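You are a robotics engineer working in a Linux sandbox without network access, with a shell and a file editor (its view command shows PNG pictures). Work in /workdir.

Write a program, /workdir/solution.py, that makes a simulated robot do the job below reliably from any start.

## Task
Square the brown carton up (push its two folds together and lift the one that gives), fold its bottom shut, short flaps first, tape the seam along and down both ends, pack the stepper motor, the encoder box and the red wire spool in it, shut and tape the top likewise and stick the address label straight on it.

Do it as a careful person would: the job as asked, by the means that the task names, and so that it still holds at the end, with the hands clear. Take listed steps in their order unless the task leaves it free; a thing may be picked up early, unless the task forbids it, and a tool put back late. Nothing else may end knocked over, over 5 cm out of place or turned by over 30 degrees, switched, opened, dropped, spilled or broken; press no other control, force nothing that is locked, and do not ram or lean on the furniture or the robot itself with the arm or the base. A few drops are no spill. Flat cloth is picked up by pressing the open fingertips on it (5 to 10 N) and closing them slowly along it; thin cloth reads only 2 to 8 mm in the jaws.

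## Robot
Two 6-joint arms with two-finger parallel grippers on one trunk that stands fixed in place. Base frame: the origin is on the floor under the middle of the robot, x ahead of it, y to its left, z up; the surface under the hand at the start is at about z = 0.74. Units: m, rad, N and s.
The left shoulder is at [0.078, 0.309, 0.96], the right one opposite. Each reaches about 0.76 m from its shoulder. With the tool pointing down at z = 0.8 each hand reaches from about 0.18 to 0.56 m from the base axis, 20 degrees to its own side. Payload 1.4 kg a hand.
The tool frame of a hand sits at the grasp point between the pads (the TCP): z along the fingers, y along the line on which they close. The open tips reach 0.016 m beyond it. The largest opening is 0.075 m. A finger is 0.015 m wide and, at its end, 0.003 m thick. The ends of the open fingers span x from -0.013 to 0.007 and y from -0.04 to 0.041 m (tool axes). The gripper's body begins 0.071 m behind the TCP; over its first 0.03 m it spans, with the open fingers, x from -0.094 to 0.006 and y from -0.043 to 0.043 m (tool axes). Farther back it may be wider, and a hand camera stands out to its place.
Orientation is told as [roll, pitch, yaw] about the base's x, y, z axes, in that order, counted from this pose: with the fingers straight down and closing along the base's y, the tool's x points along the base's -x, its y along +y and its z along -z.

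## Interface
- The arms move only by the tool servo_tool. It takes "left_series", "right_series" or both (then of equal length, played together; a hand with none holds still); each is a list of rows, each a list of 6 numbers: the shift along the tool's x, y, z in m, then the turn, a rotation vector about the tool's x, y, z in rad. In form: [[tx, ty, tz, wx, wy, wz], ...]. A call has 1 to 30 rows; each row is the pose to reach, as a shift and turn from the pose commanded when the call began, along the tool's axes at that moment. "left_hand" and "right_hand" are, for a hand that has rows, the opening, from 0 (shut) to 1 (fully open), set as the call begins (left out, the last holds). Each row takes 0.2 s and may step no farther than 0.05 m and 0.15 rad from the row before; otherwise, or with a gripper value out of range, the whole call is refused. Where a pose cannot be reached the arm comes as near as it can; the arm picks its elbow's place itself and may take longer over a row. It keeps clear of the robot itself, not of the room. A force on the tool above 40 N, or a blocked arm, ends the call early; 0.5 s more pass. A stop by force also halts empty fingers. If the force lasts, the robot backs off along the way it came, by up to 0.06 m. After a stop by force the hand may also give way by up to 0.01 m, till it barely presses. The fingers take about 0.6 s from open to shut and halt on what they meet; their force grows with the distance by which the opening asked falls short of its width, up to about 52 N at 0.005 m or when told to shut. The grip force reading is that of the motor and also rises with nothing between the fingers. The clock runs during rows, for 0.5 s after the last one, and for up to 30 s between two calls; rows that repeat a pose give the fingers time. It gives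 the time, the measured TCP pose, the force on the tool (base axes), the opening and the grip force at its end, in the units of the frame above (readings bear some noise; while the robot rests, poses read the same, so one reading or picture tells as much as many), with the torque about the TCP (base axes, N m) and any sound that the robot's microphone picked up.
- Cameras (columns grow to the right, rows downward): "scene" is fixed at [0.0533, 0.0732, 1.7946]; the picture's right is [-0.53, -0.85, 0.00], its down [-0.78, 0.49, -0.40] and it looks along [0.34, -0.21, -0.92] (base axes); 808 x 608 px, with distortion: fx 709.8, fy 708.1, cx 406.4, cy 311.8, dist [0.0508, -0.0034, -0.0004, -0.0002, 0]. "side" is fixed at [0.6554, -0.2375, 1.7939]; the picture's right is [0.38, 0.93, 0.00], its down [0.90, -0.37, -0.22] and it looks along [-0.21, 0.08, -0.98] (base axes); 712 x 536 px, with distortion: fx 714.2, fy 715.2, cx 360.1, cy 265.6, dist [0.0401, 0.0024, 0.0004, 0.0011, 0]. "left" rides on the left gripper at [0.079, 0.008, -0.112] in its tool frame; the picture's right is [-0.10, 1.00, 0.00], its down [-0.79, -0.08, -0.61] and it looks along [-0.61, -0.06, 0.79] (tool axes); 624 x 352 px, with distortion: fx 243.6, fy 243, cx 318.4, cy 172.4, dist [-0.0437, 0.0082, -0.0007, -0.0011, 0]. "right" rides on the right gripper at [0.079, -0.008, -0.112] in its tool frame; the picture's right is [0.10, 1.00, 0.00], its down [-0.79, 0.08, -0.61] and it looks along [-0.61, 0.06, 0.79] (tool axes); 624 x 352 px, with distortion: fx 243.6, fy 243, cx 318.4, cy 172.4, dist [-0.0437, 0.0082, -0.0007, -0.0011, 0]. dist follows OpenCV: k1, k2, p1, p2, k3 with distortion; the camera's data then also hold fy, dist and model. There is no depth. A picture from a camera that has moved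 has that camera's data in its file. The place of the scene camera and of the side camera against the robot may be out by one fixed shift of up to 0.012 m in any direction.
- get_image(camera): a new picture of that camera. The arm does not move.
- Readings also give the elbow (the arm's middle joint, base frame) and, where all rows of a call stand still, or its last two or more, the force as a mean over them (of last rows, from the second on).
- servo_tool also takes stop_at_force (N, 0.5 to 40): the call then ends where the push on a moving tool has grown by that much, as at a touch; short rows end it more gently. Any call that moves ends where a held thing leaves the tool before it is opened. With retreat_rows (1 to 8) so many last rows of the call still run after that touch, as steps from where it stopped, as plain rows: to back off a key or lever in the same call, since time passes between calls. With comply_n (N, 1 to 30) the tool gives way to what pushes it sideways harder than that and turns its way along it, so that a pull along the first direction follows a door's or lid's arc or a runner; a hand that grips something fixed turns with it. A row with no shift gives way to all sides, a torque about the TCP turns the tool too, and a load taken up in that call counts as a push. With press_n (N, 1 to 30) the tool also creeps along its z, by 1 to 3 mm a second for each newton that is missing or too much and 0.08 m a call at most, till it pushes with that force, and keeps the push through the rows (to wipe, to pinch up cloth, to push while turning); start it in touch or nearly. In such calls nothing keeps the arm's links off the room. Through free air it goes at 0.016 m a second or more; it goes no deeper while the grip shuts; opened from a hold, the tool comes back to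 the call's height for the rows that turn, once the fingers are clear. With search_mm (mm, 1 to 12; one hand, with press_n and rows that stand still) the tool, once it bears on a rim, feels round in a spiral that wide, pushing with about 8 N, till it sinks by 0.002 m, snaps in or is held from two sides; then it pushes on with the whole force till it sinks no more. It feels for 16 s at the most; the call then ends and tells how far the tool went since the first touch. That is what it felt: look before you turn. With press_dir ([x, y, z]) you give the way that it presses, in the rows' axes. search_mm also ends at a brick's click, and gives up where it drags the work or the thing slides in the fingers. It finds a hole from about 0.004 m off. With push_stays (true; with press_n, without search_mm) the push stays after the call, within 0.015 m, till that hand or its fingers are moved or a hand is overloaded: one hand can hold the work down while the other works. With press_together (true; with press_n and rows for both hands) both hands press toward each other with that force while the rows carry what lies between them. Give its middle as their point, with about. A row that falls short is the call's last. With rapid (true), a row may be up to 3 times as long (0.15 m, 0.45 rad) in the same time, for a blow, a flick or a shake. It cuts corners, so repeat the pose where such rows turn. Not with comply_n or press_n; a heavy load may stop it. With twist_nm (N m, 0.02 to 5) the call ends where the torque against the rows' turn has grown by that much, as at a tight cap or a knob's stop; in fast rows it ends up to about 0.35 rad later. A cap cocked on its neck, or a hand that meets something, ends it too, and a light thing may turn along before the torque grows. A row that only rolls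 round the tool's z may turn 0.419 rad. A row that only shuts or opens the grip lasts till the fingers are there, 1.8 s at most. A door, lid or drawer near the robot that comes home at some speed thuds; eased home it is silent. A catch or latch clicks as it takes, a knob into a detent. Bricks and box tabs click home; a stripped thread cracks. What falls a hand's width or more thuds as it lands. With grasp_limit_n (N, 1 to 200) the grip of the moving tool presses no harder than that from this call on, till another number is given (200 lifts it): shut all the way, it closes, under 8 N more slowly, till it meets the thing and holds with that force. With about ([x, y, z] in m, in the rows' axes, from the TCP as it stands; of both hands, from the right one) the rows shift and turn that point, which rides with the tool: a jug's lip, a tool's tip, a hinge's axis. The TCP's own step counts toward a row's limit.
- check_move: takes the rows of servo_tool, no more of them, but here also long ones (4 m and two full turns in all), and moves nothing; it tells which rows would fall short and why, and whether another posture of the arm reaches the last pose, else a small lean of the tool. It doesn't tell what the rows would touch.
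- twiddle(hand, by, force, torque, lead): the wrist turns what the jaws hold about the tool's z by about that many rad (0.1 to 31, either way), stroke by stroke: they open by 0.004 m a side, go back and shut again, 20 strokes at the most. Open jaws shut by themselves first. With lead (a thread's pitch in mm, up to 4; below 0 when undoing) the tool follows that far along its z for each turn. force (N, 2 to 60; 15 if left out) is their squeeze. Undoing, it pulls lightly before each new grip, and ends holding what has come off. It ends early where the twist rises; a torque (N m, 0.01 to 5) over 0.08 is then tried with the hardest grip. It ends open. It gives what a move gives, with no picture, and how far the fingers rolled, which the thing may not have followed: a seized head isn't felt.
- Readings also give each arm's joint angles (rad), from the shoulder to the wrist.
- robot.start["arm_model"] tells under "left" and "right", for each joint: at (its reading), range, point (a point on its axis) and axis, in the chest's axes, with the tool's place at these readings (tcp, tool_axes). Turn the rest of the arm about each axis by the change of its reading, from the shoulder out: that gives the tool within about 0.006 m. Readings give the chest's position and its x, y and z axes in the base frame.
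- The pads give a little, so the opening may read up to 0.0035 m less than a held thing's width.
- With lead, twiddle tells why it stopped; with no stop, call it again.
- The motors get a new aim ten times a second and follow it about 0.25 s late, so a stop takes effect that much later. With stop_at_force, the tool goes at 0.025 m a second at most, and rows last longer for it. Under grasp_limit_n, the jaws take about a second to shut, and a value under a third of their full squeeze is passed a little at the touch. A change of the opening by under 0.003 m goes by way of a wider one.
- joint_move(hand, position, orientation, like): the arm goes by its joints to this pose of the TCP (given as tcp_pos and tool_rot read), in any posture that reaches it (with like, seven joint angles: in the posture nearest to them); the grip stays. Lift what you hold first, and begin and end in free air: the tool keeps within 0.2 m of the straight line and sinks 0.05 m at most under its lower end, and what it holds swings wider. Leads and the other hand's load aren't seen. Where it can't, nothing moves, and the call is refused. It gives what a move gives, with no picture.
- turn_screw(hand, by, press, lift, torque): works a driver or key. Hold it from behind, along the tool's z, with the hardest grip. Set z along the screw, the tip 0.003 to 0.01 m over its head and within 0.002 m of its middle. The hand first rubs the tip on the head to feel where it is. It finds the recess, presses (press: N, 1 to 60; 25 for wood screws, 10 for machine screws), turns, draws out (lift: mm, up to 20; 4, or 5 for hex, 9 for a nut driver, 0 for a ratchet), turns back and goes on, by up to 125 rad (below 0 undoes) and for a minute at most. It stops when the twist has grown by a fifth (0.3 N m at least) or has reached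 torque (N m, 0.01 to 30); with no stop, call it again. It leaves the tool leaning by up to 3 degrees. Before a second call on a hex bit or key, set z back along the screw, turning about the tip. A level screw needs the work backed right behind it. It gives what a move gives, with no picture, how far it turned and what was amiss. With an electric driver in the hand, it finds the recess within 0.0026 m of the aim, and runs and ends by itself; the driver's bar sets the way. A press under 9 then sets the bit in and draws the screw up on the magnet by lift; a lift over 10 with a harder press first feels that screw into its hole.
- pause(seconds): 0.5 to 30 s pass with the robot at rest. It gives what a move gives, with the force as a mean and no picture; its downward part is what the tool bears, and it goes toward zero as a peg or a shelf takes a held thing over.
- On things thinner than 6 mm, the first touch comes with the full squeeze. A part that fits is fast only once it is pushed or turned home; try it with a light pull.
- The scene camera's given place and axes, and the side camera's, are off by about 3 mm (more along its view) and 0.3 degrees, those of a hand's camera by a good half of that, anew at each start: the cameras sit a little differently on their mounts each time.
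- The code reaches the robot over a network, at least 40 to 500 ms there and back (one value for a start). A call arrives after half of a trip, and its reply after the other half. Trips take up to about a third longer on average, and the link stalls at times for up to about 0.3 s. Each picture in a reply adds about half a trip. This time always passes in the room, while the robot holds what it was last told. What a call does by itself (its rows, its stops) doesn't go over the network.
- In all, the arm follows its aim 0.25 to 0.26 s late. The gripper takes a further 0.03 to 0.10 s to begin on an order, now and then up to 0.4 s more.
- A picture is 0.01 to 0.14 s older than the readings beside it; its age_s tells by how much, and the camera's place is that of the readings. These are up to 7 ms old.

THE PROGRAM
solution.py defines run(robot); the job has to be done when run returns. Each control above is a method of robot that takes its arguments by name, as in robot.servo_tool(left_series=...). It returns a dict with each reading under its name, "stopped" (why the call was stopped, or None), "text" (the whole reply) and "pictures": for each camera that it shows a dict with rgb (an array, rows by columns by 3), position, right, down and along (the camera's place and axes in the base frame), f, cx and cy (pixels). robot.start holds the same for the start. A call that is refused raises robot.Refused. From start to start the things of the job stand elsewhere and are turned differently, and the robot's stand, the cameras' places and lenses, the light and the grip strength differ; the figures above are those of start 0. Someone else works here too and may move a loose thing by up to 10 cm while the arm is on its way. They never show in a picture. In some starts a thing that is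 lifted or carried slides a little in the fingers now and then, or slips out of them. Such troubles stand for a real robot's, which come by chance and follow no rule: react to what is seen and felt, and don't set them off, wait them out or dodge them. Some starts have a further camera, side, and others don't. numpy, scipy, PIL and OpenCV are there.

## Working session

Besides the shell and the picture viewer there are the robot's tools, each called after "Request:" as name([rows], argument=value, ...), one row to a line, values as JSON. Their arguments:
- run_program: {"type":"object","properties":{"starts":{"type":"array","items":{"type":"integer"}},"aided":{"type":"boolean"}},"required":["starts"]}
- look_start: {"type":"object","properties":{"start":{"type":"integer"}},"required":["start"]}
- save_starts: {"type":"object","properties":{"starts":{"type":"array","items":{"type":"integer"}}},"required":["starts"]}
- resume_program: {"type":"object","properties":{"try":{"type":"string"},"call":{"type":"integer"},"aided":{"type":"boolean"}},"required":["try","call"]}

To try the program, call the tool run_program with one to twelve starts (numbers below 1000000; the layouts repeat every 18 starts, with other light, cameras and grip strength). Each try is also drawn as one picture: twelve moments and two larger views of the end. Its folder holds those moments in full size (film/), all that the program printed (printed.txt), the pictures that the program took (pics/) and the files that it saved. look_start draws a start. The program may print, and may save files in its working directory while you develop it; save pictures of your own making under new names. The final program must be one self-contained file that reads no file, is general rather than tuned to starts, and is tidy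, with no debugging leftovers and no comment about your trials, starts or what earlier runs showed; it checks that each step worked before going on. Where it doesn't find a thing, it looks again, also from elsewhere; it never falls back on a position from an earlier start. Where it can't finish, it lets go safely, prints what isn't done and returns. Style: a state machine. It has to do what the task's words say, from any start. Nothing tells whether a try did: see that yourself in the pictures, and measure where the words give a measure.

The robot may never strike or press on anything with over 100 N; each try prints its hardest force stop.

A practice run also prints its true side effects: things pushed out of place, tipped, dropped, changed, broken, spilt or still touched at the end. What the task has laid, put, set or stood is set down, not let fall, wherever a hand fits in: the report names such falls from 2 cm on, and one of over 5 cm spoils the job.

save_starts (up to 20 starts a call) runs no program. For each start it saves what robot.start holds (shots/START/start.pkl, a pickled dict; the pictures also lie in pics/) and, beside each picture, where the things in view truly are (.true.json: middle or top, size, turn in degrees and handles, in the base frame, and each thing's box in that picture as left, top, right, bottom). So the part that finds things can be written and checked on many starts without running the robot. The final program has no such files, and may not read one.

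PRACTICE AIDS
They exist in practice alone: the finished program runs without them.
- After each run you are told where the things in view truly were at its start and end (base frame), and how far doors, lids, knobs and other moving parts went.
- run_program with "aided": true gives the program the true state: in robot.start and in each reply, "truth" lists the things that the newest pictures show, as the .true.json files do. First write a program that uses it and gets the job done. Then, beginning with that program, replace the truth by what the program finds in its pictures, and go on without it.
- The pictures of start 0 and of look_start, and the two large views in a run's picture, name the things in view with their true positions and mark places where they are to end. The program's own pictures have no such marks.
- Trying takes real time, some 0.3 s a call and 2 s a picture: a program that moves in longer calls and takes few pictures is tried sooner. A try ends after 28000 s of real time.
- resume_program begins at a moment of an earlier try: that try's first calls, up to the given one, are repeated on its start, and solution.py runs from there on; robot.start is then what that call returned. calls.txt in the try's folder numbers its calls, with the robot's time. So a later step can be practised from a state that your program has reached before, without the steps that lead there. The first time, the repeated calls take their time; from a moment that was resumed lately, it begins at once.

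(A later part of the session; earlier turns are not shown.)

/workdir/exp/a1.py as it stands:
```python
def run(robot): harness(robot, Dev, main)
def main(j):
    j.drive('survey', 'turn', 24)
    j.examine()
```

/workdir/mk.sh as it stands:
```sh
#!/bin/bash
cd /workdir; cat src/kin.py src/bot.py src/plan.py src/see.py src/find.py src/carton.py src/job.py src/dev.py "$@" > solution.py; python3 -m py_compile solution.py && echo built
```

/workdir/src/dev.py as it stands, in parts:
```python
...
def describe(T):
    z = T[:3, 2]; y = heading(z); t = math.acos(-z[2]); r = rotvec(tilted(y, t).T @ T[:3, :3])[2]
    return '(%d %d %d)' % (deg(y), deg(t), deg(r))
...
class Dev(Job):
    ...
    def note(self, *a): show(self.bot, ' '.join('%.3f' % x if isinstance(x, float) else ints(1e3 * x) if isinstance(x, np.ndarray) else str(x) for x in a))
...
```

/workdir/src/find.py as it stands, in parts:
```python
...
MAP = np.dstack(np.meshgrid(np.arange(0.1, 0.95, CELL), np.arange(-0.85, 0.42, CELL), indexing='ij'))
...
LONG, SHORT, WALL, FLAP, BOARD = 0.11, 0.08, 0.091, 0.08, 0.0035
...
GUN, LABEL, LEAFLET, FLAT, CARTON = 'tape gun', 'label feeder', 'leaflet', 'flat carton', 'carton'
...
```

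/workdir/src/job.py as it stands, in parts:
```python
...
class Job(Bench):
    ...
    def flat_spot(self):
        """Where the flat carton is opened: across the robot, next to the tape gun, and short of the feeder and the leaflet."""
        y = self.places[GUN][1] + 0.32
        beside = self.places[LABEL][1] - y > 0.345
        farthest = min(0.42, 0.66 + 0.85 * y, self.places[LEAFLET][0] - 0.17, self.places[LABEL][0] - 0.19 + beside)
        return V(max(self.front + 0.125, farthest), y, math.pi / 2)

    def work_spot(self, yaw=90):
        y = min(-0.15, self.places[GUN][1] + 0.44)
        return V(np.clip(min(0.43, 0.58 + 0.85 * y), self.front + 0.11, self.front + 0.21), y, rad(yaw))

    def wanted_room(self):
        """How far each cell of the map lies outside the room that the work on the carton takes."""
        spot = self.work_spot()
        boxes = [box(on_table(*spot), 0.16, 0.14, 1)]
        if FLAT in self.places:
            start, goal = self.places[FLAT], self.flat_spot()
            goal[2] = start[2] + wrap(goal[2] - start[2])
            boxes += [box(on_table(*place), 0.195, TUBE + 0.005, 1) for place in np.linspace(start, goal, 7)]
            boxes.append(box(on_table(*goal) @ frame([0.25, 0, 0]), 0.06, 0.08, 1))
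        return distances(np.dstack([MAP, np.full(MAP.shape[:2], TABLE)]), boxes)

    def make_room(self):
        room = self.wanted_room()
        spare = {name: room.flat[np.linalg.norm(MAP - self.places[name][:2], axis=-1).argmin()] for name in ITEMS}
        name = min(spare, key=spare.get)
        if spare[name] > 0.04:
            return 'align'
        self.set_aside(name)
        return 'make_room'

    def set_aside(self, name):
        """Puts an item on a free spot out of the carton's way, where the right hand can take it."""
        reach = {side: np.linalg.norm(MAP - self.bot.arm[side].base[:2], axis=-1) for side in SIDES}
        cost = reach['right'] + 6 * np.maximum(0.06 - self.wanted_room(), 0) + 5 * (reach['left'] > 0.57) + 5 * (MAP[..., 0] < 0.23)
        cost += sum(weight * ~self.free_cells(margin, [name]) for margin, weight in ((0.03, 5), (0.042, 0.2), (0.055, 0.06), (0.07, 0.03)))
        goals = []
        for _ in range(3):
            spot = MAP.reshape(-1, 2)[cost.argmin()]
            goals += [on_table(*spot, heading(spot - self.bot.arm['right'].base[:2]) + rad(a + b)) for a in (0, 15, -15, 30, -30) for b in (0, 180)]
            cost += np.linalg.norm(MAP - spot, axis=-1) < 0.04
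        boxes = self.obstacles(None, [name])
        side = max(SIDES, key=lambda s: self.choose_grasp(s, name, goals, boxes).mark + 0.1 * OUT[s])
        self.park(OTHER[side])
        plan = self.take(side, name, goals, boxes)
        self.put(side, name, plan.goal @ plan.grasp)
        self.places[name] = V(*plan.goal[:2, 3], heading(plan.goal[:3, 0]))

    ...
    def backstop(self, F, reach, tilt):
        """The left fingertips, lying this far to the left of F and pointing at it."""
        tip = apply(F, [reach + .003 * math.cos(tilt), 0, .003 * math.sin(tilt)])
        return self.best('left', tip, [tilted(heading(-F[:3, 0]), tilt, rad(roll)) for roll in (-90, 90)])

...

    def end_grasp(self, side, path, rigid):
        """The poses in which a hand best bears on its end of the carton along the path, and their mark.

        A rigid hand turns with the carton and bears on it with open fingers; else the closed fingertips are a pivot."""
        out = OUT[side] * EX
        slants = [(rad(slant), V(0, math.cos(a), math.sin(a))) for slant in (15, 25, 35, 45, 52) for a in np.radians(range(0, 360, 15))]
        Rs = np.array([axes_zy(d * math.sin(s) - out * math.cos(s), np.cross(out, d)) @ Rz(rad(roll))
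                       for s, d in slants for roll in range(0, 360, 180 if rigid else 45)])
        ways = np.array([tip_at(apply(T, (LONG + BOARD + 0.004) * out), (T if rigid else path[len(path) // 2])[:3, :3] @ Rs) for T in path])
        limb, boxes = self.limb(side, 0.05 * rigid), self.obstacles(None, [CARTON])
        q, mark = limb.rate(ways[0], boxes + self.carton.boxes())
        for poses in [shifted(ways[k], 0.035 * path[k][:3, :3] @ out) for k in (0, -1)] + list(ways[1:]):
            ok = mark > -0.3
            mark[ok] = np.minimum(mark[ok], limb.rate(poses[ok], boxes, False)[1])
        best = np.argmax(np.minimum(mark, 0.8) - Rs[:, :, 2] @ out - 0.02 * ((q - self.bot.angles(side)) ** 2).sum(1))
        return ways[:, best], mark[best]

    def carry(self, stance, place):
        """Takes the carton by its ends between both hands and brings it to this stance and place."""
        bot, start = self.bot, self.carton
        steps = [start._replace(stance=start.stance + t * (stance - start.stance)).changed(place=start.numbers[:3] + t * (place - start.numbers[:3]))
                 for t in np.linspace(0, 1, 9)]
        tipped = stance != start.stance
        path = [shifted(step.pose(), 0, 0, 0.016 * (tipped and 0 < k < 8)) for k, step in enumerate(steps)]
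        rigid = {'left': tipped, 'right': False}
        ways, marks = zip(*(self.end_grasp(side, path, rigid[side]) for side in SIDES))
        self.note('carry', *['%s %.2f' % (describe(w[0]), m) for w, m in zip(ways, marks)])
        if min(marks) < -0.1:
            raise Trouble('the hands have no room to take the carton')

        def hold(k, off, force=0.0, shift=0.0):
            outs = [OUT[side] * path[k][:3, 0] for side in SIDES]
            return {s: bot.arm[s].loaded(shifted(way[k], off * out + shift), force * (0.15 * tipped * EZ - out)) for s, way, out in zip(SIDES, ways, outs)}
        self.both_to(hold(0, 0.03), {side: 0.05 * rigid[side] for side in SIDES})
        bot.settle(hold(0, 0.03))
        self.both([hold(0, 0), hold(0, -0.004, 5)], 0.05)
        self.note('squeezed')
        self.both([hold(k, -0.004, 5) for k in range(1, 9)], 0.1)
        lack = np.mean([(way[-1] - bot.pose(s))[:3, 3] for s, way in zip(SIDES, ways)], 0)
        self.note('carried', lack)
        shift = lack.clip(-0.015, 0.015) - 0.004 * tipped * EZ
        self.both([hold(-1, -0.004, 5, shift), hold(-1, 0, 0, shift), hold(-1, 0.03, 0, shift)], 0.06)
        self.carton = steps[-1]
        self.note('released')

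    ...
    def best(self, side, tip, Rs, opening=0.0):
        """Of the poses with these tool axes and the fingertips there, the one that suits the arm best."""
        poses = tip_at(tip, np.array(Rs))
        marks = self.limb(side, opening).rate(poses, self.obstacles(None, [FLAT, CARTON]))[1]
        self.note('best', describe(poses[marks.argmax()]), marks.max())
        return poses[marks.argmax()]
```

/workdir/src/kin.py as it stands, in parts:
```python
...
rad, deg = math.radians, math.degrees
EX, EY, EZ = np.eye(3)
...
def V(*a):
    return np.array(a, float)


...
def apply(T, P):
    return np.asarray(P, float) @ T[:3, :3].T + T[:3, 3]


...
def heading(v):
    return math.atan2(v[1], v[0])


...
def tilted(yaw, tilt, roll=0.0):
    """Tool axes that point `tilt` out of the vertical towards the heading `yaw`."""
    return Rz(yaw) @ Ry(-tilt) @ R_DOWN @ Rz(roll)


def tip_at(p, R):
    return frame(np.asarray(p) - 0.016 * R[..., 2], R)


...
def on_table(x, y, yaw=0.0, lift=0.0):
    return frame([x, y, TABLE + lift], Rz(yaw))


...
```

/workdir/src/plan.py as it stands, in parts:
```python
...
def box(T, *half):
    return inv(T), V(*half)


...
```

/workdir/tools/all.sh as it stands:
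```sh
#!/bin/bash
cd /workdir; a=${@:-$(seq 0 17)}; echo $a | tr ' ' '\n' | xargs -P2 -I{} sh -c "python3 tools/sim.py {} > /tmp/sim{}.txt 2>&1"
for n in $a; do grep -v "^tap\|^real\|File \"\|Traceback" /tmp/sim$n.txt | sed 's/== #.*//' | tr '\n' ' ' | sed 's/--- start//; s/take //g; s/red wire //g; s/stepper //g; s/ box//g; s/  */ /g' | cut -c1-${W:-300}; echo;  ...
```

```bash
cd /workdir && sed -n '/ROLLER/,$p' exp/lib.py | head -90; echo ------; cat exp/e26.py; echo -----; cat exp/e25.py
```

```text
ROLLER = V(0.141, -0.0495, 0)
def gun_grasp(alpha, gx=-0.05, gz=-0.006):
    a = rad(alpha)
    return frame([gx, -0.017, gz], axes_zy(V(math.sin(a), 0, -math.cos(a)), -EY))
def gun_at(S, x, z, phi, y=0.0):
    c, s = math.cos(rad(phi)), math.sin(rad(phi))
    R = np.column_stack([(-c, 0, -s), (-s, 0, c), (0, 1, 0)])
    return S @ frame(V(x, y, z) - R @ ROLLER, R)
TAPE_WAY = [(-.15, -.05, 80), (-.126, -.05, 80), (-.126, .012, 80), (-.1, .016, 75), (0, .016, 65), (.1, .016, 45), (.126, .012, 40), (.126, -.05, 40), (.126, -.05, 75)]
def tp(b, *keys):
    for k, v in b.robot.fresh.items():
        if any(w in k for w in keys): print('   ', {a: c for a, c in v.items() if a != 'box'})
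def ltip(b, S, x, y, z, f=0, psi=0, t=48, off=15):
    T = tip_at(apply(S, [x, y, z]), S[:3, :3] @ tilted(math.pi + rad(off), rad(t), -rad(psi)))
    T = b.arm['left'].loaded(T, V(0, 0, -f)); check(b, 'left', [T], 'tip'); return T
def gun_aim(b, S, H, x, z, phi, fx=0, fz=0, y=0.0):
    T = b.arm['right'].loaded(gun_at(S, x, z, phi, y) @ H, np.array([V(0, 0, 4.2), S[:3, :3] @ V(fx, 0, fz)]), apply(inv(H), [V(.01, 0, 0), ROLLER]))
    check(b, 'right', [T], 'gun'); return T
def gshow(b, S, H, tag):
    G = inv(S) @ b.pose('right') @ inv(H); g = b.robot.fresh.get('red tape gun')
    print('#%d %s roller %s phi %.0f lean %.0f F%s%s | %s' % (b.robot.n, tag, apply(G, ROLLER), deg(math.atan2(-G[2, 0], -G[0, 0])), deg(G[2, 2]), np.round(S[:3, :3].T @ b.force('right')).astype(int),
          ' err %s' % np.round(1e3 * (apply(inv(S), g['centre']) - G[:3, 3])).astype(int) if g else '', cs(b)))
------
FROM=(20,94)
def gun_boxes(G): return [box(G@frame([.036,.009,0]),.05,.05,.029),box(G@frame([-.088,-.017,0]),.066,.011,.016),box(G@frame([.11,-.03,0]),.043,.032,.029)]
def main(b):
    T0 = true_box(b); S = stand(b, 0.911)
    T1 = frame([.45, -.19, T0[2, 3]], Rz(rad(121) - heading(S[:3, 0])) @ T0[:3, :3])
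    b.move({'left': ltip(b, S, .2, 0, .08)}, 0.15)
    path = [between(T0, T1, t) for t in np.linspace(0, 1, 5)]
    G = {s: side_grasp(b, s, path) for s in SIDES}
    at = lambda s, T, d: T @ shifted(G[s][0], G[s][1] * d)
    b.swing({s: [shifted(at(s, T0, 0.04), 0, 0, 0.1), at(s, T0, 0.03)] for s in SIDES}, grips={s: .06 for s in SIDES}); show(b, 'pre')
    b.move({s: [at(s, T, -.015) for T in path] for s in SIDES}, 0.08); show(b, 'turned')
    b.move({s: [at(s, T1, 0.04), shifted(at(s, T1, 0.05), 0, 0, .14)] for s in SIDES}, 0.1); show(b, 'released')
    S = stand(b, 0.911)
    G = frame([.494, -.511, .769], Rz(rad(10))); H = gun_grasp(20, -.06)
    T = G @ H; T = frame(T[:3, 3], Rz(rad(24)) @ T[:3, :3])
    b.swing({'right': [shifted(T, 0, 0, 0.16), shifted(T, 0, 0, 0.07)]}, grips={'right': .075})
    b.move({'right': T}, 0.08, rest=1); show(b, 'down', ['right'], False)
    b.grip({'right': .04}); b.grip({'right': .03}); b.grip({'right': 0}, 5); show(b, 'gripped', ['right'], False); tp(b, 'gun')
    b.move({'right': shifted(T, 0, 0, 0.1)}, 0.06)
    L = lambda *a: ltip(b, S, *a, off=0)
    b.swing({'right': [gun_aim(b, S, H, -.22, .0, 86), gun_aim(b, S, H, -.17, -.055, 86)]}, 0.15); gshow(b, S, H, 'ready')
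    b.swing({'left': L(.01, 0, .08)}, grips={'left': .075})
    b.move({'left': [L(.01, 0, .035), L(.01, 0, .012, 8)]}, 0.1); b.move({'left': L(.01, 0, .008, 14)}, 0.1, grips={'left': .045}, rest=1); show(b, 'held', ['left'])
    S = stand(b, 0.911); b.look('scene'); b.look('left')
    off = V(0, -.007, 0); bias = V(0, 0, 0)
    def where(): return apply(inv(S) @ b.pose('right') @ inv(H), ROLLER) - off
    def go(tag, pts, free='y', speed=0.05, rest=0):
        P = [gun_aim(b, S, H, x + off[0] + bias[0], z + off[2] + bias[2], ph, fx, fz, y=off[1] + bias[1]) for x, z, ph, fx, fz in pts]
        b.move({'right': P}, speed, rest=rest); gshow(b, S, H, tag)
        e = V(pts[-1][0], 0, pts[-1][1]) - where()
        for i, a in enumerate('xyz'):
            bias[i] = np.clip(bias[i] + 0.5 * e[i], -.025, .025) if a in free else 0
        return where()
    go('wall', [(-.12, -.055, 86, 0, 0), (-.12, -.055, 86, 5, 0)], rest=2)
    off[0] = where()[0] + .1255
    go('up', [(-.1255, -.035, 86, 5, 0)], 'yz'); p = go('up', [(-.1255, -.012, 86, 5, 0)], 'yz')
    for z in np.arange(-.004, .03, .005):
        p = go('edge', [(-.1255, z, 86, 4 if z < 0 else 3, 0)], 'yz' if z < 0 else 'y')
        if p[0] > -.11: break
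    p = go('top', [(max(p[0], -.095), .0155, 84, 1, -3), (-.08, .0155, 82, 0, -6)], 'y')
    p = go('top', [(-.07, .0155, 80, 0, -10)], 'xy'); off[2] = p[2] - .0155
    WAY = [(-.06, .016, 80), (.02, .016, 66), (.1, .016, 44), (.1255, 0, 42), (.1255, -.05, 42), (.135, -.05, 70)]
    obs = sum([gun_boxes(gun_at(S, *w)) + [body(b.arm['right'], gun_at(S, *w) @ H, .022)] for w in WAY], []) + stand_boxes(S, [1.57] * 4)
    poses = with_tip_at(apply(S, [.06, -.058, .0045]), orientations(range(-150, -40, 10), range(30, 71, 10), range(-120, 121, 15)))
    q, m = rate(b.arm['left'], poses, 0, obs); m = m - 0.02 * ((q - b.angles('left')) ** 2).sum(1); P = poses[m.argmax()]; print('hold', m.max(), describe(P))
    b.move({'left': [L(.01, 0, .01), L(.05, -.02, .03)]}, 0.15, grips={'left': .045})
    b.swing({'left': shifted(P, 0, 0, .02)}, grips={'left': 0})
    b.move({'left': [P, b.arm['left'].loaded(P, V(0, 0, -14))]}, 0.1); show(b, 'hold', ['left']); b.look('scene')
    for x, ph in ((-.02, 75), (.02, 66), (.06, 55), (.09, 46)):
        go('along', [(x, .0155, ph, 0, -9)], 'xy')
    go('edge', [(.103, .0155, 42, 0, -5)], 'y')
    go('edge', [(.115, .0155, 40, 0, -4)], 'y')
    for x, z, fx, fz in ((.122, .01, -1, -3), (.1255, 0, -2, -2), (.1255, -.015, -3, -1), (.1255, -.03, -3, -1), (.1255, -.045, -3, -1), (.1255, -.055, -3, -1)):
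        go('down', [(x, z, 40, fx, fz)], 'yz' if z < 0 else 'y', 0.04)
    for ph in (52, 62, 72, 82):
        go('cut', [(.1255, -.052, ph, -3, 0)], 'yz', 0.08)
        if 'snap' in b.now['text']: break
    b.look('scene')
    go('away', [(.17, -.045, 50, 0, 0), (.17, .08, 60, 0, 0), (-.1, .08, 80, 0, 0), (-.2, .06, 80, 0, 0)], '', 0.15)
    b.move({'left': [P, shifted(P, 0, 0, .04)]}); b.swing({'left': L(.22, 0, .0)})
    b.look('left'); b.look('scene')
-----
FROM=(22,113)
def main(b):
    S = stand(b, 0.911); H = gun_grasp(0)
    L = lambda *a: ltip(b, S, *a)
    off = V(0, -.007, 0); bias = V(0, 0, 0)
    def where(): return apply(inv(S) @ b.pose('right') @ inv(H), ROLLER) - off
    def go(tag, pts, free='y', speed=0.05, rest=0):
        P = [gun_aim(b, S, H, x + off[0] + bias[0], z + off[2] + bias[2], ph, fx, fz, y=off[1] + bias[1]) for x, z, ph, fx, fz in pts]
        b.move({'right': P}, speed, rest=rest); gshow(b, S, H, tag)
        e = V(pts[-1][0], 0, pts[-1][1]) - where()
        for i, a in enumerate('xyz'):
            bias[i] = np.clip(bias[i] + 0.5 * e[i], -.025, .025) if a in free else 0
        return where()
    b.move({'left': L(.01, 0, .008, 15)}, 0.1)
    go('wall', [(-.12, -.055, 86, 0, 0), (-.12, -.055, 86, 5, 0)], rest=2)
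    off[0] = where()[0] + .1255
    go('up', [(-.1255, -.035, 86, 5, 0)], 'yz'); p = go('up', [(-.1255, -.012, 86, 5, 0)], 'yz')
    for z in np.arange(-.004, .03, .005):
        p = go('edge', [(-.1255, z, 86, 4, 0)], 'yz' if z < 0 else 'y')
        if p[0] > -.11: break
    p = go('top', [(max(p[0], -.095), .0155, 84, 1, -3), (-.08, .0155, 82, 0, -6)], 'y')
    p = go('top', [(-.06, .0155, 80, 0, -10)], 'xy'); off[2] = p[2] - .0155
    b.move({'left': [L(.01, 0, .01), L(.03, 0, .03), L(.13, 0, .03), shifted(L(.13, 0, .03), -0.02, 0.2, 0.03)]}, 0.15); 
    b.swing({'left': tip_at(V(.42, .36, .93), tilted(rad(-50), rad(45)))})
    for x, ph in ((-.02, 75), (.02, 66), (.06, 55), (.09, 46)):
        go('along', [(x, .0155, ph, 0, -9)], 'xy')
    go('edge', [(.103, .0155, 42, 0, -5)], 'y')
    go('edge', [(.113, .0155, 40, 0, -3)], 'y')
    for x, z in ((.119, .008), (.119, -.002), (.116, -.012), (.112, -.022), (.108, -.032), (.104, -.042), (.1, -.052)):
        go('down', [(x, z, 38, 0, -1)], 'yz' if z < 0 else 'y', 0.03)
    b.look('left')
    for ph in (50, 60, 70, 80):
        go('cut', [(.1, -.052, ph, 0, 0)], 'yz', 0.08)
        if 'snap' in b.now['text']: break
    go('away', [(.17, -.04, ph, 0, 0), (.17, .08, 80, 0, 0), (-.1, .08, 80, 0, 0), (-.2, .06, 80, 0, 0)], '', 0.15)
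    b.look('left'); b.look('scene')
```

```bash
cd /workdir && cat exp/l2.py; echo ----; cat exp/l1.py; ls start0/pics
```

```text
FROM = (31, 12)
def run(robot): harness(robot, Job, main)
def main(j):
    b = j.bot; F = j.F; top = .7515
    yaw = heading(-F[:3, 0]); R = tilted(yaw, rad(58), rad(90)); p = apply(F, [.04, 0, 0])
    at = lambda z, x=0: frame(p + z * EZ + x * F[:3, 0] + (top - TABLE) * EZ, R)
    print(b.arm['left'].solve(at(.01)))
    j.travel('left', at(.1), speed=.15)
    E = tilted(rad(10), rad(60)); j.travel('right', j.eyes.vantage('right', apply(F, [0, 0, .03]), tilted(rad(35), rad(60)), .2), OPEN); 
    def see(tag): show(b, tag, ['left'], False); j.eyes.shoot('right'); tp(b, 'address')
    see('high')
    for z in (.05, .03, .014):
        b.move({'left': at(z)}, .04, rest=1); see('z %.3f' % z)
    j.mark('laid')
    b.move({'left': at(.03, .02)}, .04, rest=1); see('pull')
    j.mark('pulled')
    b.move({'left': at(.014)}, .04, rest=1); b.grip({'left': .012}); see('opened')
    b.move({'left': at(.014, .04)}, .04, rest=1); see('back')
    b.move({'left': at(.08, .06)}, .06, rest=1); see('up')
----
def run(robot): harness(robot, Job, main)
def main(j):
    b = j.bot; true_world(j); L = j.label
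    F = on_table(*true_flat(b.robot.truth)); j.things['carton'] = [box(F, .19, .125, .013)]; j.F = F
    Rs = np.array([tilted(heading(-L[:3, 0]) + rad(a), rad(t), rad(r)) for t in (75, 70, 65) for a in (0, -15, 15, -30, 30) for r in (90, -90)])
    P = frame(apply(L, [.046, 0, 0]), Rs); q, m = j.limb('left', .03).rate(P, j.obstacles(but=['feeder'])); T = P[m.argmax()]; print(m.round(1), describe(T))
    j.T = T
    j.travel('left', shifted(T, .05 * L[:3, 0]), .03); j.eyes.shoot('left')
    b.move({'left': T}, .06, rest=1); b.settle({'left': T}); show(b, 'at', ['left'], False); j.eyes.shoot('left'); tp(b, 'label')
    b.grip({'left': 0}, 5); show(b, 'shut', ['left'], False); j.eyes.shoot('left'); tp(b, 'label'); j.mark('pinched')
    b.move({'left': shifted(T, .01 * L[:3, 0] + .02 * EZ)}, .04, rest=1); show(b, 'up', ['left'], False); j.eyes.shoot('left'); tp(b, 'label')
    b.move({'left': shifted(T, .03 * L[:3, 0] + .08 * EZ)}, .06, rest=1); show(b, 'off', ['left'], False); j.eyes.shoot('left'); j.eyes.shoot('scene'); tp(b, 'label')
    j.mark('lifted')
000_left.json
000_left.png
000_right.json
000_right.png
000_scene.json
000_scene.png
000_side.json
000_side.png
```

View /workdir/start0/pics/000_side.png

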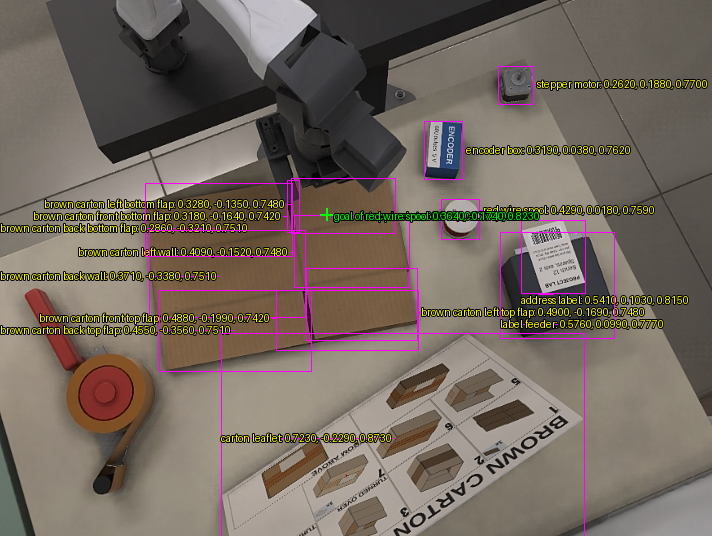

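```bash
cd /workdir && python3 - <<'EOF'
s=open('src/job.py').read()
s=s.replace('''        y = min(-0.15, self.places[GUN][1] + 0.44)
        return V(np.clip(min(0.43, 0.58 + 0.85 * y), self.front + 0.11, self.front + 0.21), y, rad(yaw))
''','''        return V(np.clip(0.43, self.front + 0.11, self.front + 0.21), -0.155, rad(yaw))
''')
s=s.replace("boxes = [box(on_table(*spot), 0.16, 0.14, 1)]","boxes = [box(on_table(*spot), 0.14, 0.13, 1)]")
open('src/job.py','w').write(s)
EOF
./mk.sh exp/a1.py; time W=900 tools/all.sh | sed 's/left ([^)]*) [0-9.]*; right ([^)]*) [0-9.]*; best/best/; s/([-0-9 ]*)//g'
```

```text
built
 0 left encoder  0.70; left spool  0.70; best  1.00; best  1.00; best  0.76; carry  -0.03  0.93; left  1.00; right  1.00; pins 0.78 0.44 0.46 0.92; far   1.00; 
 1 left spool  0.70; left encoder  0.70; best  1.00; best  1.00; best  0.99; Trouble: the hands have no room to the carton FAILED 
 2 left spool  0.70; left encoder  0.70; best  1.00; best  1.00; best  0.65; carry  0.07  0.93; left  1.00; right  1.00; pins 0.78 0.44 0.46 0.92; far   1.00; 
 3 left spool  0.70; best  1.00; best  0.92; best  0.99; carry  0.27  0.90; left  1.00; right  1.00; pins 0.78 0.44 0.46 0.92; far   1.00; 
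 4 left spool  0.70; left encoder  0.70; best  1.00; best  1.00; best  0.37; carry  0.31  0.90; left  1.00; right  1.00; pins 0.78 0.44 0.46 0.92; far   1.00; 
 5 left spool  0.70; best  0.37; best  0.77; best  0.99; carry  0.44  1.00; left  1.00; right  1.00; pins 0.78 0.44 0.46 0.92; far   1.00; 
 6 left encoder  0.55; best  1.00; best  1.00; best  0.53; carry  0.30  0.91; left  1.00; right  1.00; pins 0.78 0.44 0.46 0.92; far   1.00; 
 7 left motor  0.70; left encoder  0.70; best  1.00; best  1.00; best  0.72; carry  0.30  0.95; left  1.00; right  1.00; pins 0.78 0.44 0.46 0.92; far   1.00; 
 8 left motor  0.70; best  1.00; best  1.00; best  0.94; carry  0.30  0.90; left  0.89; right  1.00; pins 0.74 0.44 0.37 0.78; far   1.00; 
 9 left encoder  0.70; left spool  0.70; left spool  0.70; left spool  0.70; left spool  0.70; left spool  0.70; left spool  0.70; left spool  0.70; left spool  0.70; left spool  0.70; left spool  0.70; left spool  0.70; left spool  0.70; left spool  0.70; left spool  0.70; left spool  0.70; left spool  0.70; left spool  0.70; left spool  0.70; left spool  0.70; left spool  0.70; left spool  0.70; AttributeError: 'NoneType' object has no attribute 'pose' FAILED 
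 10 left motor  0.56; best  1.00; best  1.00; best  0.75; carry  0.13  0.90; left  1.00; right  1.00; pins 0.78 0.44 0.46 0.92; far   1.00; 
 11 left motor  0.70; left spool  0.70; left  1.00; right  1.00; best  0.19; best  0.84; best  -0.80; carry  0.05  0.92; left  1.00; right  1.00; pins 0.81 0.39 0.50 1.01; far   0.99; 
 12 left spool  0.70; best  1.00; best  0.86; best  0.99; carry  0.66  1.00; left  1.00; right  1.00; pins 0.78 0.44 0.46 0.92; far   1.00; 
 13 left motor  0.70; left spool  0.70; best  1.00; best  1.00; best  0.99; carry  0.65  1.00; left  1.00; right  1.00; pins 0.78 0.44 0.46 0.92; far   1.00; 
 14 left motor  0.70; left spool  0.70; best  1.00; best  0.87; best  0.73; carry  0.44  0.95; left  1.00; right  1.00; pins 0.78 0.44 0.46 0.92; far   1.00; 
 15 left encoder  0.70; best  1.00; best  1.00; best  0.96; carry  0.76  1.00; left  1.00; right  1.00; pins 0.78 0.44 0.46 0.92; far   1.00; 
 16 left encoder  0.70; left motor  0.70; best  1.00; best  1.00; best  0.36; carry  0.15  0.93; left  1.00; right  1.00; pins 0.78 0.44 0.46 0.92; far   1.00; 
 17 left spool  0.70; left motor  0.70; left encoder  0.70; best  1.00; best  1.00; best  0.99; carry  0.15  0.89; left  1.00; right  1.00; pins 0.78 0.44 0.46 0.92; far   1.00; 
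real	3m41.131s
user	6m44.984s
sys	0m19.931s
```

```bash
cd /workdir && python3 - <<'EOF'
s=open('src/job.py').read()
s=s.replace("""[tilted(heading(-F[:3, 0]), tilt, rad(roll)) for roll in (-90, 90)])""","""[tilted(heading(-F[:3, 0]) + rad(turn), tilt, rad(roll)) for turn in (0, 12, 24, 36) for roll in (-90, 90)])""")
s=s.replace('''        """Of the poses with these tool axes and the fingertips there, the one that suits the arm best."""
''','''        """Of the poses with these tool axes and the fingertips there, the first that suits the arm well."""
''')
s=s.replace("""        self.note('best', describe(poses[marks.argmax()]), marks.max())
        return poses[marks.argmax()]""","""        best = np.argmax(np.minimum(marks, 0.6) - 0.02 * np.arange(len(marks)))
        self.note('best', describe(poses[best]), marks[best])
        return poses[best]""")
s=s.replace("""        ways = np.array([tip_at(apply(T, (LONG + BOARD + 0.004) * out), ""","""        ways = np.array([tip_at(apply(T, (LONG + BOARD + 0.004) * out + offset), """)
s=s.replace("def end_grasp(self, side, path, rigid):","def end_grasp(self, side, path, offset, rigid):")
s=s.replace("self.end_grasp(side, path, rigid[side])","self.end_grasp(side, path, -0.03 * tipped * EY, rigid[side])")
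s=s.replace("""        cost = reach['right'] + 6 * np.maximum(0.06 - self.wanted_room(), 0) + 5 * (reach['left'] > 0.57) + 5 * (MAP[..., 0] < 0.23)""","""        room = self.wanted_room()
        cost = reach['right'] + 6 * np.maximum(0.06 - room, 0) + 3 * (room < 0.046) + 5 * (reach['left'] > 0.57) + 5 * (MAP[..., 0] < 0.23)""")
open('src/job.py','w').write(s)
EOF
./mk.sh exp/a1.py; time W=900 tools/all.sh 0 1 9 11 17 | sed 's/left ([^)]*) [0-9.]*; right ([^)]*) [0-9.]*; best/best/; s/left ([^)]*) [0-9.]*; right ([^)]*) [0-9.]*; pins.*//'
```

```text
built
 0 left encoder (0 0 28) 0.70; left spool (44 32 0) 0.70; best (-90 35 -89) 1.00; best (0 0 0) 1.00; best (-90 50 -89) 0.76; carry (-82 77 30) 0.27 (71 72 87) 0.91; 
 1 left spool (-111 15 0) 0.70; left encoder (0 0 121) 0.70; best (-90 35 -89) 1.00; best (0 0 0) 1.00; best (-90 50 -89) 0.99; carry (-86 75 15) 0.03 (71 72 87) 0.90; 
 9 left encoder (0 0 56) 0.70; left spool (52 7 0) 0.70; best (-90 35 -89) 1.00; best (0 0 0) 1.00; best (-90 50 -89) 0.48; carry (-82 77 30) 0.26 (71 72 87) 0.90; 
 11 left motor (-122 15 0) 0.70; left spool (-119 24 0) 0.70; left (-90 29 0) 1.00; right (90 19 0) 1.00; best (-54 35 89) 0.70; best (0 0 0) 0.84; best (-54 50 -89) 0.14; carry (-68 77 62) 0.26 (71 72 87) 0.92; 
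 17 left spool (0 0 129) 0.70; left motor (-19 32 0) 0.70; left encoder (0 0 0) 0.70; best (-90 35 -89) 1.00; best (0 0 0) 1.00; best (-90 50 -89) 0.99; carry (-71 72 47) 0.90 (63 66 39) 0.83; 
real	1m15.059s
user	1m58.400s
sys	0m5.271s
```

```bash
cd /workdir && python3 - <<'EOF'
s=open('src/job.py').read()
s=s.replace("beside = self.places[LABEL][1] - y > 0.345","beside = 1.4 * max(self.places[LABEL][1] - y - 0.32, 0)")
open('src/job.py','w').write(s)
EOF
./mk.sh exp/a1.py; W=900 tools/all.sh 11 0 | sed 's/left ([^)]*) [0-9.]*; right ([^)]*) [0-9.]*; best/best/; s/left ([^)]*) [0-9.]*; right ([^)]*) [0-9.]*; pins.*//'
```

```text
built
 11 left spool (-143 7 0) 0.70; left motor (-32 24 0) 0.70; left (-90 19 0) 1.00; right (90 19 0) 1.00; best (-90 35 -89) 1.00; best (0 0 0) 0.92; best (-90 50 -89) 0.99; carry (-76 68 32) 0.27 (71 72 87) 0.95; 
 0 left spool (0 0 100) 0.70; left encoder (-27 7 0) 0.70; best (-90 35 -89) 1.00; best (0 0 0) 0.97; best (-90 50 -89) 0.99; carry (-79 79 45) 0.44 (71 72 87) 0.91; 
```

Request:
run_program(starts=[0,11,12,8], aided=true)

```text
start 0: the program ran to its end; ended at 816 s after 345 calls; force stops 0; side effects: none; picture: runs/036_start0/film.png
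truly, at the start (base frame, m): brown carton middle [0.403, -0.182, 0.742], turned -102.0 degrees; stepper motor middle [0.262, 0.188, 0.77], turned -16.0 degrees; brown carton inside top [0.364, -0.174, 0.823], turned -102.0 degrees; encoder box middle [0.319, 0.038, 0.762], turned -28.0 degrees; red wire spool middle [0.429, 0.018, 0.759], turned 152.0 degrees; address label middle [0.541, 0.103, 0.815], turned -97.0 degrees; brown carton left bottom flap middle [0.328, -0.135, 0.748], turned to 0.0 degrees (shut 90.0, open 0.0); brown carton front bottom flap middle [0.318, -0.164, 0.742], turned to 0.0 degrees (shut 90.0, open 0.0); brown carton left wall middle [0.409, -0.152, 0.748], turned to 2.0 degrees (shut 90.0, open 0.0); brown carton back bottom flap middle [0.286, -0.321, 0.751], turned to 0.0 degrees (shut 90.0, open 0.0); brown carton back wall middle [0.371, -0.338, 0.751], turned to 178.0 degrees (shut 90.0, open 0.0); brown carton left top flap middle [0.49, -0.169, 0.748], turned to 0.0 degrees (shut 90.0, open 0.0); brown carton front top flap middle [0.488, -0.199, 0.742], turned to 0.0 degrees (shut 90.0, open 0.0); brown carton back top flap middle [0.455, -0.356, 0.751], turned to 0.0 degrees (shut 90.0, open 0.0); label feeder middle [0.576, 0.099, 0.777], turned -97.0 degrees; carton leaflet middle [0.723, -0.229, 0.873], turned -79.0 degrees
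truly, at the end (base frame, m): brown carton middle [0.389, -0.142, 0.742], turned -91.0 degrees; stepper motor middle [0.262, 0.188, 0.77], turned -15.0 degrees; brown carton inside top [0.349, -0.141, 0.823], turned -91.0 degrees; encoder box middle [0.276, 0.119, 0.762], turned -116.0 degrees; red wire spool middle [0.348, 0.13, 0.759], turned -152.0 degrees; address label middle [0.541, 0.103, 0.815], turned -97.0 degrees; brown carton back bottom flap middle [0.299, -0.293, 0.794], turned to -0.0 degrees (shut 90.0, open 0.0); brown carton right bottom flap middle [0.302, -0.327, 0.766], turned to -0.0 degrees (shut 90.0, open 0.0); brown carton back wall middle [0.385, -0.295, 0.794], turned to 162.5 degrees (shut 90.0, open 0.0); brown carton left bottom flap middle [0.307, -0.106, 0.77], turned to -0.0 degrees (shut 90.0, open 0.0); brown carton front bottom flap middle [0.302, -0.14, 0.742], turned to 0.1 degrees (shut 90.0, open 0.0); brown carton left wall middle [0.389, -0.108, 0.77], turned to 17.5 degrees (shut 90.0, open 0.0); brown carton back top flap middle [0.471, -0.297, 0.794], turned to -0.0 degrees (shut 90.0, open 0.0); brown carton left top flap middle [0.472, -0.11, 0.77], turned to -0.0 degrees (shut 90.0, open 0.0); brown carton front top flap middle [0.475, -0.144, 0.742], turned to 0.1 degrees (shut 90.0, open 0.0); label feeder middle [0.576, 0.099, 0.777], turned -97.0 degrees
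truly, parts that move: brown carton left bottom flap turns from 90 (shut) to 0 (open) degrees: 0 at the start, 0 to 0 on the way, -0 at the end; brown carton front bottom flap turns from 90 (shut) to 0 (open) degrees: 0 at the start, 0 to 0.1 on the way, 0.1 at the end; brown carton left wall turns from 90 (shut) to 0 (open) degrees: 2 at the start, 2 to 81.8 on the way, 17.5 at the end; brown carton back bottom flap turns from 90 (shut) to 0 (open) degrees: 0 at the start, 0 to 0 on the way, -0 at the end; brown carton back wall turns from 90 (shut) to 0 (open) degrees: 178 at the start, 98.2 to 178 on the way, 162.5 at the end; brown carton left top flap turns from 90 (shut) to 0 (open) degrees: 0 at the start, 0 to 0 on the way, -0 at the end; brown carton front top flap turns from 90 (shut) to 0 (open) degrees: 0 at the start, 0 to 0.1 on the way, 0.1 at the end; brown carton back top flap turns from 90 (shut) to 0 (open) degrees: 0 at the start, 0 to 0 on the way, -0 at the end
FAILED

start 11: the program ran to its end; ended at 405 s after 207 calls; force stops 0; side effects: none; picture: runs/036_start11/film.png
truly, at the start (base frame, m): brown carton middle [0.315, -0.195, 0.742], turned 0.0 degrees; stepper motor middle [0.415, -0.026, 0.77], turned 58.0 degrees; brown carton inside top [0.315, -0.235, 0.823], turned 0.0 degrees; encoder box middle [0.273, 0.139, 0.762], turned -104.0 degrees; red wire spool middle [0.32, 0.009, 0.759], turned -23.0 degrees; address label middle [0.483, 0.118, 0.815], turned -77.0 degrees; brown carton left wall middle [0.285, -0.195, 0.748], turned to 2.0 degrees (shut 90.0, open 0.0); brown carton left top flap middle [0.286, -0.113, 0.748], turned to 0.0 degrees (shut 90.0, open 0.0); brown carton left bottom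 flap middle [0.284, -0.277, 0.748], turned to 0.0 degrees (shut 90.0, open 0.0); brown carton front top flap middle [0.316, -0.109, 0.742], turned to 0.0 degrees (shut 90.0, open 0.0); brown carton front bottom flap middle [0.314, -0.282, 0.742], turned to 0.1 degrees (shut 90.0, open 0.0); brown carton back wall middle [0.475, -0.197, 0.751], turned to 178.0 degrees (shut 90.0, open 0.0); brown carton back top flap middle [0.476, -0.11, 0.751], turned to 0.0 degrees (shut 90.0, open 0.0); brown carton back bottom flap middle [0.474, -0.283, 0.751], turned to 0.0 degrees (shut 90.0, open 0.0); brown carton right top flap middle [0.506, -0.114, 0.745], turned to 0.3 degrees (shut 90.0, open 0.0); brown carton right bottom flap middle [0.504, -0.279, 0.745], turned to 0.0 degrees (shut 90.0, open 0.0)
truly, at the end (base frame, m): brown carton middle [0.353, -0.148, 0.742], turned -89.0 degrees; stepper motor middle [0.397, 0.183, 0.77], turned 53.0 degrees; brown carton inside top [0.313, -0.149, 0.823], turned -89.0 degrees; encoder box middle [0.273, 0.139, 0.762], turned -104.0 degrees; red wire spool middle [0.355, 0.129, 0.759], turned 36.0 degrees; address label middle [0.483, 0.118, 0.815], turned -77.0 degrees; brown carton back bottom flap middle [0.269, -0.299, 0.804], turned to 0.4 degrees (shut 90.0, open 0.0); brown carton back wall middle [0.355, -0.297, 0.804], turned to 158.6 degrees (shut 90.0, open 0.0); brown carton right bottom flap middle [0.274, -0.335, 0.771], turned to -0.0 degrees (shut 90.0, open 0.0); brown carton right wall middle [0.356, -0.334, 0.771], turned to 21.4 degrees (shut 90.0, open 0.0); brown carton back top flap middle [0.442, -0.296, 0.804], turned to -0.3 degrees (shut 90.0, open 0.0); brown carton left bottom flap middle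 [0.27, -0.114, 0.775], turned to -0.0 degrees (shut 90.0, open 0.0); brown carton front bottom flap middle [0.266, -0.15, 0.742], turned to 0.1 degrees (shut 90.0, open 0.0); brown carton right top flap middle [0.438, -0.332, 0.771], turned to 0.6 degrees (shut 90.0, open 0.0); brown carton left wall middle [0.352, -0.112, 0.775], turned to 21.4 degrees (shut 90.0, open 0.0); brown carton left top flap middle [0.434, -0.111, 0.775], turned to 0.2 degrees (shut 90.0, open 0.0)
truly, parts that move: brown carton left wall turns from 90 (shut) to 0 (open) degrees: 2 at the start, 2 to 81.7 on the way, 21.4 at the end; brown carton left top flap turns from 90 (shut) to 0 (open) degrees: 0 at the start, 0 to 0.5 on the way, 0.2 at the end; brown carton left bottom flap turns from 90 (shut) to 0 (open) degrees: 0 at the start, 0 to 0 on the way, -0 at the end; brown carton front top flap turns from 90 (shut) to 0 (open) degrees: 0 at the start, -0.1 to 0 on the way, 0 at the end; brown carton front bottom flap turns from 90 (shut) to 0 (open) degrees: 0.1 at the start, 0.1 to 0.1 on the way, 0.1 at the end; brown carton back wall turns from 90 (shut) to 0 (open) degrees: 178 at the start, 98.3 to 178 on the way, 158.6 at the end; brown carton back top flap turns from 90 (shut) to 0 (open) degrees: 0 at the start, -0.3 to 0 on the way, -0.3 at the end; brown carton back bottom flap turns from 90 (shut) to 0 (open) degrees: 0 at the start, 0 to 0.5 on the way, 0.4 at the end
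FAILED

start 12: the program ran to its end; ended at 71 s after 28 calls; force stops 0; side effects: none; picture: runs/036_start12/film.png
truly, at the start (base frame, m): brown carton middle [0.402, -0.271, 0.742], turned -92.0 degrees; stepper motor middle [0.625, -0.117, 0.77], turned -54.0 degrees; brown carton inside top [0.363, -0.27, 0.823], turned -92.0 degrees; encoder box middle [0.34, 0.026, 0.762], turned -14.0 degrees; red wire spool middle [0.429, -0.054, 0.759], turned 79.0 degrees; address label middle [0.569, 0.0, 0.815], turned -69.0 degrees; brown carton left bottom flap middle [0.321, -0.238, 0.748], turned to 0.0 degrees (shut 90.0, open 0.0); brown carton front bottom flap middle [0.316, -0.268, 0.742], turned to 0.0 degrees (shut 90.0, open 0.0); brown carton left wall middle [0.403, -0.241, 0.748], turned to 2.0 degrees (shut 90.0, open 0.0); brown carton back bottom flap middle [0.311, -0.428, 0.751], turned to 0.0 degrees (shut 90.0, open 0.0); brown carton back wall middle [0.397, -0.431, 0.751], turned to 178.0 degrees (shut 90.0, open 0.0); brown carton left top flap middle [0.486, -0.243, 0.748], turned to 0.0 degrees (shut 90.0, open 0.0); brown carton front top flap middle [0.489, -0.274, 0.742], turned to 0.0 degrees (shut 90.0, open 0.0); brown carton back top flap middle [0.483, -0.433, 0.751], turned to 0.0 degrees (shut 90.0, open 0.0)
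truly, at the end (base frame, m): brown carton middle [0.402, -0.271, 0.742], turned -92.0 degrees; stepper motor middle [0.625, -0.117, 0.77], turned -54.0 degrees; brown carton inside top [0.363, -0.27, 0.823], turned -92.0 degrees; encoder box middle [0.34, 0.026, 0.762], turned -14.0 degrees; red wire spool middle [0.498, -0.016, 0.759], turned 77.0 degrees; address label middle [0.569, 0.0, 0.815], turned -69.0 degrees; label feeder middle [0.602, 0.012, 0.777], turned -69.0 degrees; brown carton left wall middle [0.403, -0.241, 0.748], turned to 2.0 degrees (shut 90.0, open 0.0); brown carton left top flap middle [0.486, -0.243, 0.748], turned to 0.0 degrees (shut 90.0, open 0.0); brown carton left bottom flap middle [0.321, -0.238, 0.748], turned to 0.0 degrees (shut 90.0, open 0.0); brown carton front top flap middle [0.489, -0.274, 0.742], turned to 0.0 degrees (shut 90.0, open 0.0); brown carton front bottom flap middle [0.316, -0.268, 0.742], turned to 0.0 degrees (shut 90.0, open 0.0); brown carton back bottom flap middle [0.311, -0.428, 0.751], turned to 0.0 degrees (shut 90.0, open 0.0); brown carton back wall middle [0.397, -0.431, 0.751], turned to 178.0 degrees (shut 90.0, open 0.0); brown carton back top flap middle [0.483, -0.433, 0.751], turned to 0.0 degrees (shut 90.0, open 0.0); red tape gun middle [0.494, -0.661, 0.769], turned 10.0 degrees
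truly, parts that move: brown carton left bottom flap turns from 90 (shut) to 0 (open) degrees: 0 at the start, 0 to 0 on the way, 0 at the end; brown carton front bottom flap turns from 90 (shut) to 0 (open) degrees: 0 at the start, 0 to 0 on the way, 0 at the end; brown carton left wall turns from 90 (shut) to 0 (open) degrees: 2 at the start, 2 to 2 on the way, 2 at the end; brown carton back bottom flap turns from 90 (shut) to 0 (open) degrees: 0 at the start, 0 to 0 on the way, 0 at the end; brown carton back wall turns from 90 (shut) to 0 (open) degrees: 178 at the start, 178 to 178 on the way, 178 at the end; brown carton left top flap turns from 90 (shut) to 0 (open) degrees: 0 at the start, 0 to 0 on the way, 0 at the end; brown carton front top flap turns from 90 (shut) to 0 (open) degrees: 0 at the start, 0 to 0 on the way, 0 at the end; brown carton back top flap turns from 90 (shut) to 0 (open) degrees: 0 at the start, 0 to 0 on the way, 0 at the end
FAILED

start 8: the program ran to its end; ended at 159 s after 76 calls; force stops 0; side effects: spares carton right is still touched; spares carton left is still touched; picture: runs/036_start8/film.png
truly, at the start (base frame, m): brown carton middle [0.511, -0.137, 0.742], turned -70.0 degrees; stepper motor middle [0.525, 0.07, 0.77], turned 166.0 degrees; brown carton inside top [0.474, -0.15, 0.823], turned -70.0 degrees; encoder box middle [0.482, 0.178, 0.762], turned -6.0 degrees; red wire spool middle [0.599, 0.172, 0.759], turned -170.0 degrees; address label middle [0.703, 0.131, 0.815], turned -113.0 degrees; brown carton left bottom flap middle [0.424, -0.136, 0.748], turned to 0.0 degrees (shut 90.0, open 0.0); brown carton front bottom flap middle [0.43, -0.166, 0.742], turned to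 0.0 degrees (shut 90.0, open 0.0); brown carton left wall middle [0.501, -0.108, 0.748], turned to 2.0 degrees (shut 90.0, open 0.0); brown carton back bottom flap middle [0.484, -0.316, 0.751], turned to 0.0 degrees (shut 90.0, open 0.0); brown carton left top flap middle [0.579, -0.08, 0.748], turned to 0.0 degrees (shut 90.0, open 0.0); brown carton right bottom flap middle [0.498, -0.343, 0.745], turned to -0.0 degrees (shut 90.0, open 0.0); brown carton front top flap middle [0.593, -0.107, 0.742], turned to 0.0 degrees (shut 90.0, open 0.0); brown carton back wall middle [0.566, -0.287, 0.751], turned to 178.0 degrees (shut 90.0, open 0.0); brown carton right wall middle [0.576, -0.316, 0.745], turned to 2.0 degrees (shut 90.0, open 0.0); brown carton back top flap middle [0.647, -0.258, 0.751], turned to 0.0 degrees (shut 90.0, open 0.0)
truly, at the end (base frame, m): brown carton middle [0.513, -0.054, 0.751], turned -86.0 degrees; stepper motor middle [0.413, 0.239, 0.77], turned 144.0 degrees; brown carton inside top [0.474, -0.064, 0.832], turned -86.0 degrees; encoder box middle [0.482, 0.18, 0.762], turned -4.0 degrees; red wire spool middle [0.599, 0.172, 0.759], turned -170.0 degrees; address label middle [0.703, 0.131, 0.815], turned -113.0 degrees; brown carton left wall middle [0.507, 0.022, 0.834], turned to 68.5 degrees (shut 90.0, open 0.0); brown carton right wall middle [0.524, -0.2, 0.815], turned to 68.5 degrees (shut 90.0, open 0.0); brown carton right bottom flap middle [0.441, -0.207, 0.815], turned to -0.1 degrees (shut 90.0, open 0.0); brown carton back wall middle [0.518, -0.125, 0.898], turned to 111.5 degrees (shut 90.0, open 0.0); brown carton left bottom flap middle [0.425, 0.015, 0.834], turned to 0.0 degrees (shut 90.0, open 0.0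); brown carton back bottom flap middle [0.432, -0.131, 0.898], turned to 0.4 degrees (shut 90.0, open 0.0); brown carton left top flap middle [0.589, 0.028, 0.834], turned to 0.0 degrees (shut 90.0, open 0.0); brown carton right top flap middle [0.606, -0.194, 0.814], turned to -0.0 degrees (shut 90.0, open 0.0); brown carton front bottom flap middle [0.426, -0.061, 0.751], turned to 0.1 degrees (shut 90.0, open 0.0); brown carton front top flap middle [0.599, -0.048, 0.751], turned to 0.2 degrees (shut 90.0, open 0.0)
truly, parts that move: brown carton left bottom flap turns from 90 (shut) to 0 (open) degrees: 0 at the start, 0 to 0 on the way, 0 at the end; brown carton front bottom flap turns from 90 (shut) to 0 (open) degrees: 0 at the start, 0 to 0.1 on the way, 0.1 at the end; brown carton left wall turns from 90 (shut) to 0 (open) degrees: 2 at the start, 2 to 80.8 on the way, 68.5 at the end; brown carton back bottom flap turns from 90 (shut) to 0 (open) degrees: 0 at the start, 0 to 0.5 on the way, 0.4 at the end; brown carton left top flap turns from 90 (shut) to 0 (open) degrees: 0 at the start, 0 to 0 on the way, 0 at the end; brown carton right bottom flap turns from 90 (shut) to 0 (open) degrees: -0 at the start, -0.1 to -0 on the way, -0.1 at the end; brown carton front top flap turns from 90 (shut) to 0 (open) degrees: 0 at the start, 0 to 0.2 on the way, 0.2 at the end; brown carton back wall turns from 90 (shut) to 0 (open) degrees: 178 at the start, 99.2 to 178 on the way, 111.5 at the end
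FAILED
```

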